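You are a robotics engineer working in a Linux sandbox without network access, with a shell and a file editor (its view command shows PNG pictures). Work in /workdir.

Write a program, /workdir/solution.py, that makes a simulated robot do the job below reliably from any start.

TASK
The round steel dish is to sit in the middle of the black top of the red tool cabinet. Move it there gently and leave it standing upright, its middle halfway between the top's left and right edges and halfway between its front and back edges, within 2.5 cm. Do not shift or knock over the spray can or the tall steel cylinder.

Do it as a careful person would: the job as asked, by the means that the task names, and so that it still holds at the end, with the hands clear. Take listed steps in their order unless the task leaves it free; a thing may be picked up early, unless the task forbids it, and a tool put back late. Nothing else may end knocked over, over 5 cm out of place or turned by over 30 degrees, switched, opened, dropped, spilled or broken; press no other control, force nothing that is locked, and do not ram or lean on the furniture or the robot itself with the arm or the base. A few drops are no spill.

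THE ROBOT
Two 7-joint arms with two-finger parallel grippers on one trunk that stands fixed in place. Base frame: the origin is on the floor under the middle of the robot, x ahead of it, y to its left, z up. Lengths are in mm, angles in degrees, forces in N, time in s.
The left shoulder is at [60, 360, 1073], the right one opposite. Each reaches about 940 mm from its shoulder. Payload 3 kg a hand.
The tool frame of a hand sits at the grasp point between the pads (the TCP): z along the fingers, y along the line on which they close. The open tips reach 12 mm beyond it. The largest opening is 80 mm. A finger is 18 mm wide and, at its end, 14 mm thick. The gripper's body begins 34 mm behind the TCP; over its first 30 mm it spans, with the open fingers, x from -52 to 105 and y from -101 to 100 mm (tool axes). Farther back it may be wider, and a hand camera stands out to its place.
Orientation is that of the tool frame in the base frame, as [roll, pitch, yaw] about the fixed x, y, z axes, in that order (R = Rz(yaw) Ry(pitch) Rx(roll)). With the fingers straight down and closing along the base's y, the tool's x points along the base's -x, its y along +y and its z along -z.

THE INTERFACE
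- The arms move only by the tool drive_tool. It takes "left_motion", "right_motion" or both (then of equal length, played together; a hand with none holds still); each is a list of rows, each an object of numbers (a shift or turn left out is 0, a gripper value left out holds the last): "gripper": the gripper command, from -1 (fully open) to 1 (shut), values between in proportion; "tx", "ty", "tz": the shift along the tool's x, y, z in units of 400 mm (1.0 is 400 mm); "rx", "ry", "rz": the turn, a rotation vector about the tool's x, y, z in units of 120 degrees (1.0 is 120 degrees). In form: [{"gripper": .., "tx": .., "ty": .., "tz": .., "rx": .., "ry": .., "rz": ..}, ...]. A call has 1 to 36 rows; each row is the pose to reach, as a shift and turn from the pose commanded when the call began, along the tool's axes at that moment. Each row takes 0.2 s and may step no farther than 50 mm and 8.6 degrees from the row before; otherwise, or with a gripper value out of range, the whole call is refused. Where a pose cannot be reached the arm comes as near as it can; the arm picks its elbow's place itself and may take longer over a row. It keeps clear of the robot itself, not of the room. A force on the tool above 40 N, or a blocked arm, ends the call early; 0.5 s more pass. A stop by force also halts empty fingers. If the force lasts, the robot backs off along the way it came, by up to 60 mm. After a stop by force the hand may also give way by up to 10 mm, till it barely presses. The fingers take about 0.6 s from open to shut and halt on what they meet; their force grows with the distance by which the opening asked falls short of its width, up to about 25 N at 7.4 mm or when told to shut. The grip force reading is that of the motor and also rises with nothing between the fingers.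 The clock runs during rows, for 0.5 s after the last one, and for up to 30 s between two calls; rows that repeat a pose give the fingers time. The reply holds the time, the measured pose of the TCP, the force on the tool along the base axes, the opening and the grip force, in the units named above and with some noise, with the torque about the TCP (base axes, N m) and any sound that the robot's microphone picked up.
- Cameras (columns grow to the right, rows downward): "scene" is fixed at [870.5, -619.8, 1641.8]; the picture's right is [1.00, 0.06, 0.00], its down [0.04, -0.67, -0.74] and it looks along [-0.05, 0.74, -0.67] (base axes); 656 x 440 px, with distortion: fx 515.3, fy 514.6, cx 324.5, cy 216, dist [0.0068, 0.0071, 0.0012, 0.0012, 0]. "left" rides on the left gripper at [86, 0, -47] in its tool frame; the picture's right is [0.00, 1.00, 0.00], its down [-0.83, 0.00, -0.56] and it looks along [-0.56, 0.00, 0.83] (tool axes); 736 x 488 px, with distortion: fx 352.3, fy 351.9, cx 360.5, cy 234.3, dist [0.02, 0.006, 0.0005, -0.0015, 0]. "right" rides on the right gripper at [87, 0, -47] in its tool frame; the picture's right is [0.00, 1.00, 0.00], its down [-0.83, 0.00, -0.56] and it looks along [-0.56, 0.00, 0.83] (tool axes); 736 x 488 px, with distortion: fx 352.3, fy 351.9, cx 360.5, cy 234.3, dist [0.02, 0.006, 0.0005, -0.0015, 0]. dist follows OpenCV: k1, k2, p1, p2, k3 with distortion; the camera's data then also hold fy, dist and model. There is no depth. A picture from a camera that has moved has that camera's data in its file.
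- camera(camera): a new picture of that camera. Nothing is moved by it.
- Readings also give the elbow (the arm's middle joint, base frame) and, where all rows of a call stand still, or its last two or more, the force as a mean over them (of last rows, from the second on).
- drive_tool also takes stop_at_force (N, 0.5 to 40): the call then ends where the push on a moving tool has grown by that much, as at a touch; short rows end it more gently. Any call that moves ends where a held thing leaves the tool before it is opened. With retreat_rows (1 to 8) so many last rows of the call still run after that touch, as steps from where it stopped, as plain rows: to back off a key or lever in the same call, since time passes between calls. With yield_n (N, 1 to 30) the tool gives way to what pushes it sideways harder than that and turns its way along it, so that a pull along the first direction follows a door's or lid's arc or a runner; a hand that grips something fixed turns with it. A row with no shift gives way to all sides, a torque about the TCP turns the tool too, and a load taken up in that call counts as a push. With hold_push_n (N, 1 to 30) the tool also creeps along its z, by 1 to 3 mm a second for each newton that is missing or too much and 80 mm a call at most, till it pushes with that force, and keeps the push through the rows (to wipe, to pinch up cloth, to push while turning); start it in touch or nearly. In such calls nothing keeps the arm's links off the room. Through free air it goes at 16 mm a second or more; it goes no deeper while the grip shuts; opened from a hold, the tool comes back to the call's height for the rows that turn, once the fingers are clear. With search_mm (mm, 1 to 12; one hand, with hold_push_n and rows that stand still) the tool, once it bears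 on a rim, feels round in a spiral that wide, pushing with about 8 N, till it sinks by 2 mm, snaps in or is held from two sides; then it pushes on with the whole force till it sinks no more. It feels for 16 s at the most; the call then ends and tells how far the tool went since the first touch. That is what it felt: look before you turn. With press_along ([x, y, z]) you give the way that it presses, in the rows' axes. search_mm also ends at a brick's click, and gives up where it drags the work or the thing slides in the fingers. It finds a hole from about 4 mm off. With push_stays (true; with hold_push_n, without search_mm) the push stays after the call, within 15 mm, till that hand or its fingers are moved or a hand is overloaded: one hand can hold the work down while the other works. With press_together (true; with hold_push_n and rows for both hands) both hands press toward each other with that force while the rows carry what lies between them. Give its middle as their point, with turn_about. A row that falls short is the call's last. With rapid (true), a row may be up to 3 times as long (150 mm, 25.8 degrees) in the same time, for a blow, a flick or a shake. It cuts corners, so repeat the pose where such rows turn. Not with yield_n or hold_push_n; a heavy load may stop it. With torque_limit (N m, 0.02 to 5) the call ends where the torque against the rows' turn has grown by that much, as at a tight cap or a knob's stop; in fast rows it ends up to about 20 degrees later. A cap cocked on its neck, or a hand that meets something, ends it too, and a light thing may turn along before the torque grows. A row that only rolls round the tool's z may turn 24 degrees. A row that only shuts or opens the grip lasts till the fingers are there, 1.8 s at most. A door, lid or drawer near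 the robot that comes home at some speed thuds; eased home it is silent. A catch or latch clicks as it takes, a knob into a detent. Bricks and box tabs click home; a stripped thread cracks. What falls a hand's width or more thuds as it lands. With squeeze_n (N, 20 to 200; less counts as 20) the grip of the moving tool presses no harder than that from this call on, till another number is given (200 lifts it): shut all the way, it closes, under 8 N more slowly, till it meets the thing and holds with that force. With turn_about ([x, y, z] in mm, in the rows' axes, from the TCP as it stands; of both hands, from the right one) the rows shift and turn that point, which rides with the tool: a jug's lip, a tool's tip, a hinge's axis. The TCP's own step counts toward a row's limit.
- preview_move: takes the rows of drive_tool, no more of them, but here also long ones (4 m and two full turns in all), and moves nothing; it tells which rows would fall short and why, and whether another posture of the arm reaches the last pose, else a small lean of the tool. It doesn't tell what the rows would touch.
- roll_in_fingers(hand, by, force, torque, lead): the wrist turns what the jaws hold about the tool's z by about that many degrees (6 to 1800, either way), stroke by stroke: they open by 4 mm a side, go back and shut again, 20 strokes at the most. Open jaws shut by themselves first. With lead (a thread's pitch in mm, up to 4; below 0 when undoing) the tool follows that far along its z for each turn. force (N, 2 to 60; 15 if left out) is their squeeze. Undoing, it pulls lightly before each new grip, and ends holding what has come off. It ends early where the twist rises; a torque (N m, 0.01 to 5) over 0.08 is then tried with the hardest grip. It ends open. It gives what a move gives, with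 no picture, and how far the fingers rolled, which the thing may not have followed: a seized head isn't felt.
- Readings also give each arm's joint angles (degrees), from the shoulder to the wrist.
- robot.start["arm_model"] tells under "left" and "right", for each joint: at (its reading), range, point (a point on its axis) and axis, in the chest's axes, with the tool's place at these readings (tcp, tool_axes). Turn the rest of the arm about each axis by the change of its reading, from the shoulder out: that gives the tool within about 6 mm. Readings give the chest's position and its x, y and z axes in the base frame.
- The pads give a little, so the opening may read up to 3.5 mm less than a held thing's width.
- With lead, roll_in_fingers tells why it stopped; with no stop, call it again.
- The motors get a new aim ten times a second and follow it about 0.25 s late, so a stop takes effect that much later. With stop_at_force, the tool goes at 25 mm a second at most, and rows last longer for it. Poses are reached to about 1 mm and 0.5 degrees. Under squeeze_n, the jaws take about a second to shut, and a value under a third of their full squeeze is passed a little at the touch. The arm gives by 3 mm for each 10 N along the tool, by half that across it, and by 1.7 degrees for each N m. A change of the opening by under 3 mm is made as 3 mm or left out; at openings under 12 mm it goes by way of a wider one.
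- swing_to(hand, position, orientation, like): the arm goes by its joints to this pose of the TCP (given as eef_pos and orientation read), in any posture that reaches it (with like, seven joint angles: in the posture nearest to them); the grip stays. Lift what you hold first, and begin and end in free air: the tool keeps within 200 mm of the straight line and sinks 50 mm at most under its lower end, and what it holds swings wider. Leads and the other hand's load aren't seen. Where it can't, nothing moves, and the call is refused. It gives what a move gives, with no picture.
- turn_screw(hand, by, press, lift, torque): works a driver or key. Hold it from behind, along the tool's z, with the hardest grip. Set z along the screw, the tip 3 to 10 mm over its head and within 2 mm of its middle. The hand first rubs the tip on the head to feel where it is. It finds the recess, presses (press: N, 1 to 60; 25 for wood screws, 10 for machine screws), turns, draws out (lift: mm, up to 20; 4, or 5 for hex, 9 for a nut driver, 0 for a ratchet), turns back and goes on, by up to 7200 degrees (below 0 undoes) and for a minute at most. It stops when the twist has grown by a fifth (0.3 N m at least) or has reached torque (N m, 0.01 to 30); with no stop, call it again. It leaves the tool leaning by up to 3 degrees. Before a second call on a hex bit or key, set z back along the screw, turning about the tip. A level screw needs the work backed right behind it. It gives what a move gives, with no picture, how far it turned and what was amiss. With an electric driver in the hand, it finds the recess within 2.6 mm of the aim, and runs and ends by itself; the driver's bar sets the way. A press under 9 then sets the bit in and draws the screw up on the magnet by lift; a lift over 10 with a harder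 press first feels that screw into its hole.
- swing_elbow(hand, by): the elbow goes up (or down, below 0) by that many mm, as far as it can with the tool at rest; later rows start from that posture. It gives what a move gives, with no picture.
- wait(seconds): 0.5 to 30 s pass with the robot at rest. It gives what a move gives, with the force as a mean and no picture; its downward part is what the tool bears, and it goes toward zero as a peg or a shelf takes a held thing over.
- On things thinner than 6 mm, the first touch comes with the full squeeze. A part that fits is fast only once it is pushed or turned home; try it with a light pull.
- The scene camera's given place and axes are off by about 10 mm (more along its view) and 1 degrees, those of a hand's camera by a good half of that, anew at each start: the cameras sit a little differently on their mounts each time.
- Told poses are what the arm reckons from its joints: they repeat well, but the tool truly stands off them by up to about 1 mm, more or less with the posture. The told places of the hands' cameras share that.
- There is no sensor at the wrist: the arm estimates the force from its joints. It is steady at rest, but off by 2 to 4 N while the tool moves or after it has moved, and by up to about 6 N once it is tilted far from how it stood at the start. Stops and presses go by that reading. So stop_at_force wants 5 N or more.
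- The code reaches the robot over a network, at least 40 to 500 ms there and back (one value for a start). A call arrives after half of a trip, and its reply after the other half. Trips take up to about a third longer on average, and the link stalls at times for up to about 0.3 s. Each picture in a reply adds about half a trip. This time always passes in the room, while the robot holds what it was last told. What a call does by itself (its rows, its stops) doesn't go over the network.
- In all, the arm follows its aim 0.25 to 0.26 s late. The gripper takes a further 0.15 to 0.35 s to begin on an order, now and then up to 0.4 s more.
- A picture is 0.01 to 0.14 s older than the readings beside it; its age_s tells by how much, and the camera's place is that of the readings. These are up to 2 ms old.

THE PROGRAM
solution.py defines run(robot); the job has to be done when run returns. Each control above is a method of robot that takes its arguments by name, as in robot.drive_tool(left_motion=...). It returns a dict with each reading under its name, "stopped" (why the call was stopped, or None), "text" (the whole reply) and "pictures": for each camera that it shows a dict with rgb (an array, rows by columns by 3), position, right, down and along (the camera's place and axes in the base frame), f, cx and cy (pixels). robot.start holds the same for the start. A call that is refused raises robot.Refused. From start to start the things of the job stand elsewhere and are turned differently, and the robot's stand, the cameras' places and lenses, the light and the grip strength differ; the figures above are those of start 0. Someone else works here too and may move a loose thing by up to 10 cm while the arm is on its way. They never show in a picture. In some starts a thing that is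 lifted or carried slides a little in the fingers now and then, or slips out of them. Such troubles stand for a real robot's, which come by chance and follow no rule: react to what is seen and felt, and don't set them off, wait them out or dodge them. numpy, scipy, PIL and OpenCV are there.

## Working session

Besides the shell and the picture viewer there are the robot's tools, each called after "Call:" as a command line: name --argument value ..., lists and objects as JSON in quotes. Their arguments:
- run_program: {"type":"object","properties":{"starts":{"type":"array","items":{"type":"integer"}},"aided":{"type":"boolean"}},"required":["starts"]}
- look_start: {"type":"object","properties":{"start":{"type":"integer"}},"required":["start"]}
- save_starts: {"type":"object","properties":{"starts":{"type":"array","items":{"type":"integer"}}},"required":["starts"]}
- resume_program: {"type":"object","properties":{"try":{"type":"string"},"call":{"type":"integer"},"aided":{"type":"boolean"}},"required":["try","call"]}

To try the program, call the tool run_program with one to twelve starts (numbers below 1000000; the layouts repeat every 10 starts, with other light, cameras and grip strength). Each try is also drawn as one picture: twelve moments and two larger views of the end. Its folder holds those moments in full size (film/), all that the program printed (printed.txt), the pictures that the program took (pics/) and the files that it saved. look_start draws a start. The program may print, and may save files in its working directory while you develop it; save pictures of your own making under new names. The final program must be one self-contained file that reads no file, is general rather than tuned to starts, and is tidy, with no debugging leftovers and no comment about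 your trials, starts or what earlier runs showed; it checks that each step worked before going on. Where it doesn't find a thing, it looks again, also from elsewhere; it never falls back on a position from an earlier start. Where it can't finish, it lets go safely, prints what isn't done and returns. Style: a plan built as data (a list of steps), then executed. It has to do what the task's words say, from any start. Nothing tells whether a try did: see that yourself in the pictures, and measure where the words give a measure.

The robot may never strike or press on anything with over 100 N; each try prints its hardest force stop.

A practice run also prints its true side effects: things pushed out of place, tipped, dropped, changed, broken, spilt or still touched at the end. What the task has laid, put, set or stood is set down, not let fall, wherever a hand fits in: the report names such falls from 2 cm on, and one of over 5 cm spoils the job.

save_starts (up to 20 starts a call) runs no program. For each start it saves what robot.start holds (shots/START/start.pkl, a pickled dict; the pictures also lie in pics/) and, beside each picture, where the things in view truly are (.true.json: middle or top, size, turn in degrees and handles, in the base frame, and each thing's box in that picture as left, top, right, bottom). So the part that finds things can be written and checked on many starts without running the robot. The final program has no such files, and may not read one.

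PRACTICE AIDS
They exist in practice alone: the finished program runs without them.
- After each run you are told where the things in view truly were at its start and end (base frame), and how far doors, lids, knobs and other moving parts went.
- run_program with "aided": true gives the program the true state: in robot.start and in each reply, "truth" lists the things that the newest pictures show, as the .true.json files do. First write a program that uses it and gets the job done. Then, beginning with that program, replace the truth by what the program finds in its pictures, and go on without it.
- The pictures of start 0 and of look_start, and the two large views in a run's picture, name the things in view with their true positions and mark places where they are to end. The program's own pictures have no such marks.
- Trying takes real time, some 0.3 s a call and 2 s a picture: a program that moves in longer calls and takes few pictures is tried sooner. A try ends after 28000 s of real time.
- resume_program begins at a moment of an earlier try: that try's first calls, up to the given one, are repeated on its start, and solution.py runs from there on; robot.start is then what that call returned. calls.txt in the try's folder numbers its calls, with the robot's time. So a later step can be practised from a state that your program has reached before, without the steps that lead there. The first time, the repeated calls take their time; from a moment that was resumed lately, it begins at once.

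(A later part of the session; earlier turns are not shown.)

Call:
run_program --starts '[31,35]' --aided true

```text
start 31: the program ran to its end; ended at 83 s after 52 calls; force stops 0; side effects: none; picture: runs/012_start31/film.png
truly, at the start (base frame, mm): steel parts dish middle [757.0, 5.0, 981.0], turned -112.0 degrees; tool cabinet top top [800.0, 150.0, 960.0], turned -90.0 degrees; penetrating oil can middle [915.0, -128.0, 1041.0], turned -97.0 degrees; bush drift middle [687.0, 313.0, 1017.0], turned -39.0 degrees; press ram middle [750.0, -520.0, 1133.0], slid to -0.0 (shut 0.0, open 45.0); top tool cabinet drawer middle [701.0, 150.0, 872.0], slid to 0.0 (shut 0.0, open 375.0); lid middle [915.0, -128.0, 1113.0], turned -97.0 degrees; slotted anvil middle [752.0, -520.0, 941.0], turned to 0.0 degrees (shut 0.0, open 360.0); second tool cabinet drawer middle [701.0, 150.0, 779.0], slid to 0.0 (shut 0.0, open 375.0)
truly, at the end (base frame, mm): steel parts dish middle [802.0, 151.0, 981.0], turned -106.0 degrees; tool cabinet top top [800.0, 150.0, 960.0], turned -90.0 degrees; penetrating oil can middle [915.0, -128.0, 1041.0], turned -97.0 degrees; bush drift middle [687.0, 313.0, 1017.0], turned -39.0 degrees
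truly, parts that move: press ram slides from 0 (shut) to 45 (open) mm: -0 at the start, -0 to -0 on the way, -0 at the end; top tool cabinet drawer slides from 0 (shut) to 375 (open) mm: 0 at the start, 0 to 0 on the way, 0 at the end; slotted anvil turns from 0 (shut) to 360 (open) degrees: 0 at the start, 0 to 0 on the way, 0 at the end; second tool cabinet drawer slides from 0 (shut) to 375 (open) mm: 0 at the start, 0 to 0 on the way, 0 at the end; third tool cabinet drawer slides from 0 (shut) to 375 (open) mm: 0 at the start, 0 to 0 on the way, 0 at the end; fourth tool cabinet drawer slides from 0 (shut) to 375 (open) mm: 0 at the start, 0 to 0 on the way, 0 at the end
# off 152 set down True
Could not carry the dish: the dish has left the fingers
# off 10 set down False
# off 3 set down True
Done: the dish stands 3 mm from the middle of the top.

start 35: the program ran to its end; ended at 125 s after 76 calls; force stops 0; side effects: none; picture: runs/012_start35/film.png
truly, at the start (base frame, mm): steel parts dish middle [722.0, 8.0, 981.0], turned -165.0 degrees; tool cabinet top top [850.0, 150.0, 960.0], turned -90.0 degrees; penetrating oil can middle [967.0, -28.0, 1041.0], turned -160.0 degrees; bush drift middle [674.0, 320.0, 1017.0], turned 54.0 degrees
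truly, at the end (base frame, mm): steel parts dish middle [853.0, 152.0, 981.0], turned -157.0 degrees; tool cabinet top top [850.0, 150.0, 960.0], turned -90.0 degrees; penetrating oil can middle [967.0, -28.0, 1041.0], turned -160.0 degrees; bush drift middle [674.0, 320.0, 1017.0], turned 54.0 degrees
truly, parts that move: top tool cabinet drawer slides from 0 (shut) to 375 (open) mm: 0 at the start, 0 to 0 on the way, 0 at the end; second tool cabinet drawer slides from 0 (shut) to 375 (open) mm: 0 at the start, 0 to 0 on the way, 0 at the end; third tool cabinet drawer slides from 0 (shut) to 375 (open) mm: 0 at the start, 0 to 0 on the way, 0 at the end; fourth tool cabinet drawer slides from 0 (shut) to 375 (open) mm: 0 at the start, 0 to 0 on the way, 0 at the end
# off 188 set down True
Could not carry the dish: stopped in row 9 (left hand): the held thing left the tool; the commanded pose is now the measured one
# off 152 set down False
Could not carry the dish: the dish has left the fingers
# off 7 set down False
# off 6 set down True
Done: the dish stands 6 mm from the middle of the top.
```

```bash
cd /workdir && cp dev/final_solution.py solution.py && md5sum solution.py runs/009_start21350/solution.py runs/010_start421659/solution.py && python3 -m py_compile solution.py && tail -22 solution.py && grep -c -i -E "pickle|truth|debug|open\(" solution.py; grep -l "from where it was" runs/009_*/printed.txt runs/010_*/printed.txt | wc -l; grep -h "Could not" runs/009_*/printed.txt runs/010_*/printed.txt | sort | uniq -c
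```

```text
e8994397ebe9f1ce0961cd76acbf26cb  solution.py
e8994397ebe9f1ce0961cd76acbf26cb  runs/009_start21350/solution.py
e8994397ebe9f1ce0961cd76acbf26cb  runs/010_start421659/solution.py
            return False
    return True


def run(robot):
    job = Job(robot)
    for attempt in range(MOST_TRANSFERS + 1):
        if not execute(job, SURVEY_PLAN):
            print("Not done: the dish could not be seen to stand in the middle of the top.")
            return
        if job.is_finished() or attempt == MOST_TRANSFERS:
            break
        try:
            plan = transfer_plan(*job.choose_transfer())
        except Trouble as trouble:
            print(f"No plan: {trouble}")
            break
        if not execute(job, plan):
            for step in back_out_plan(job):
                execute(job, [step])
    verdict = "Done" if job.off_middle() <= SURELY_WITHIN else "Not done"
    print(f"{verdict}: the dish stands {job.off_middle():.0f} mm from the middle of the top.")
0
12
      1 Could not check the scene from near: the dish stands 101 mm from where it was
      1 Could not check the scene from near: the dish stands 102 mm from where it was
      1 Could not check the scene from near: the dish stands 56 mm from where it was
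      1 Could not check the scene from near: the dish stands 59 mm from where it was
      1 Could not check the scene from near: the dish stands 61 mm from where it was
      1 Could not check the scene from near: the dish stands 70 mm from where it was
      1 Could not check the scene from near: the dish stands 77 mm from where it was
      1 Could not check the scene from near: the dish stands 80 mm from where it was
      1 Could not check the scene from near: the dish stands 82 mm from where it was
      1 Could not check the scene from near: the dish stands 83 mm from where it was
      2 Could not check the scene from near: the dish stands 97 mm from where it was
```

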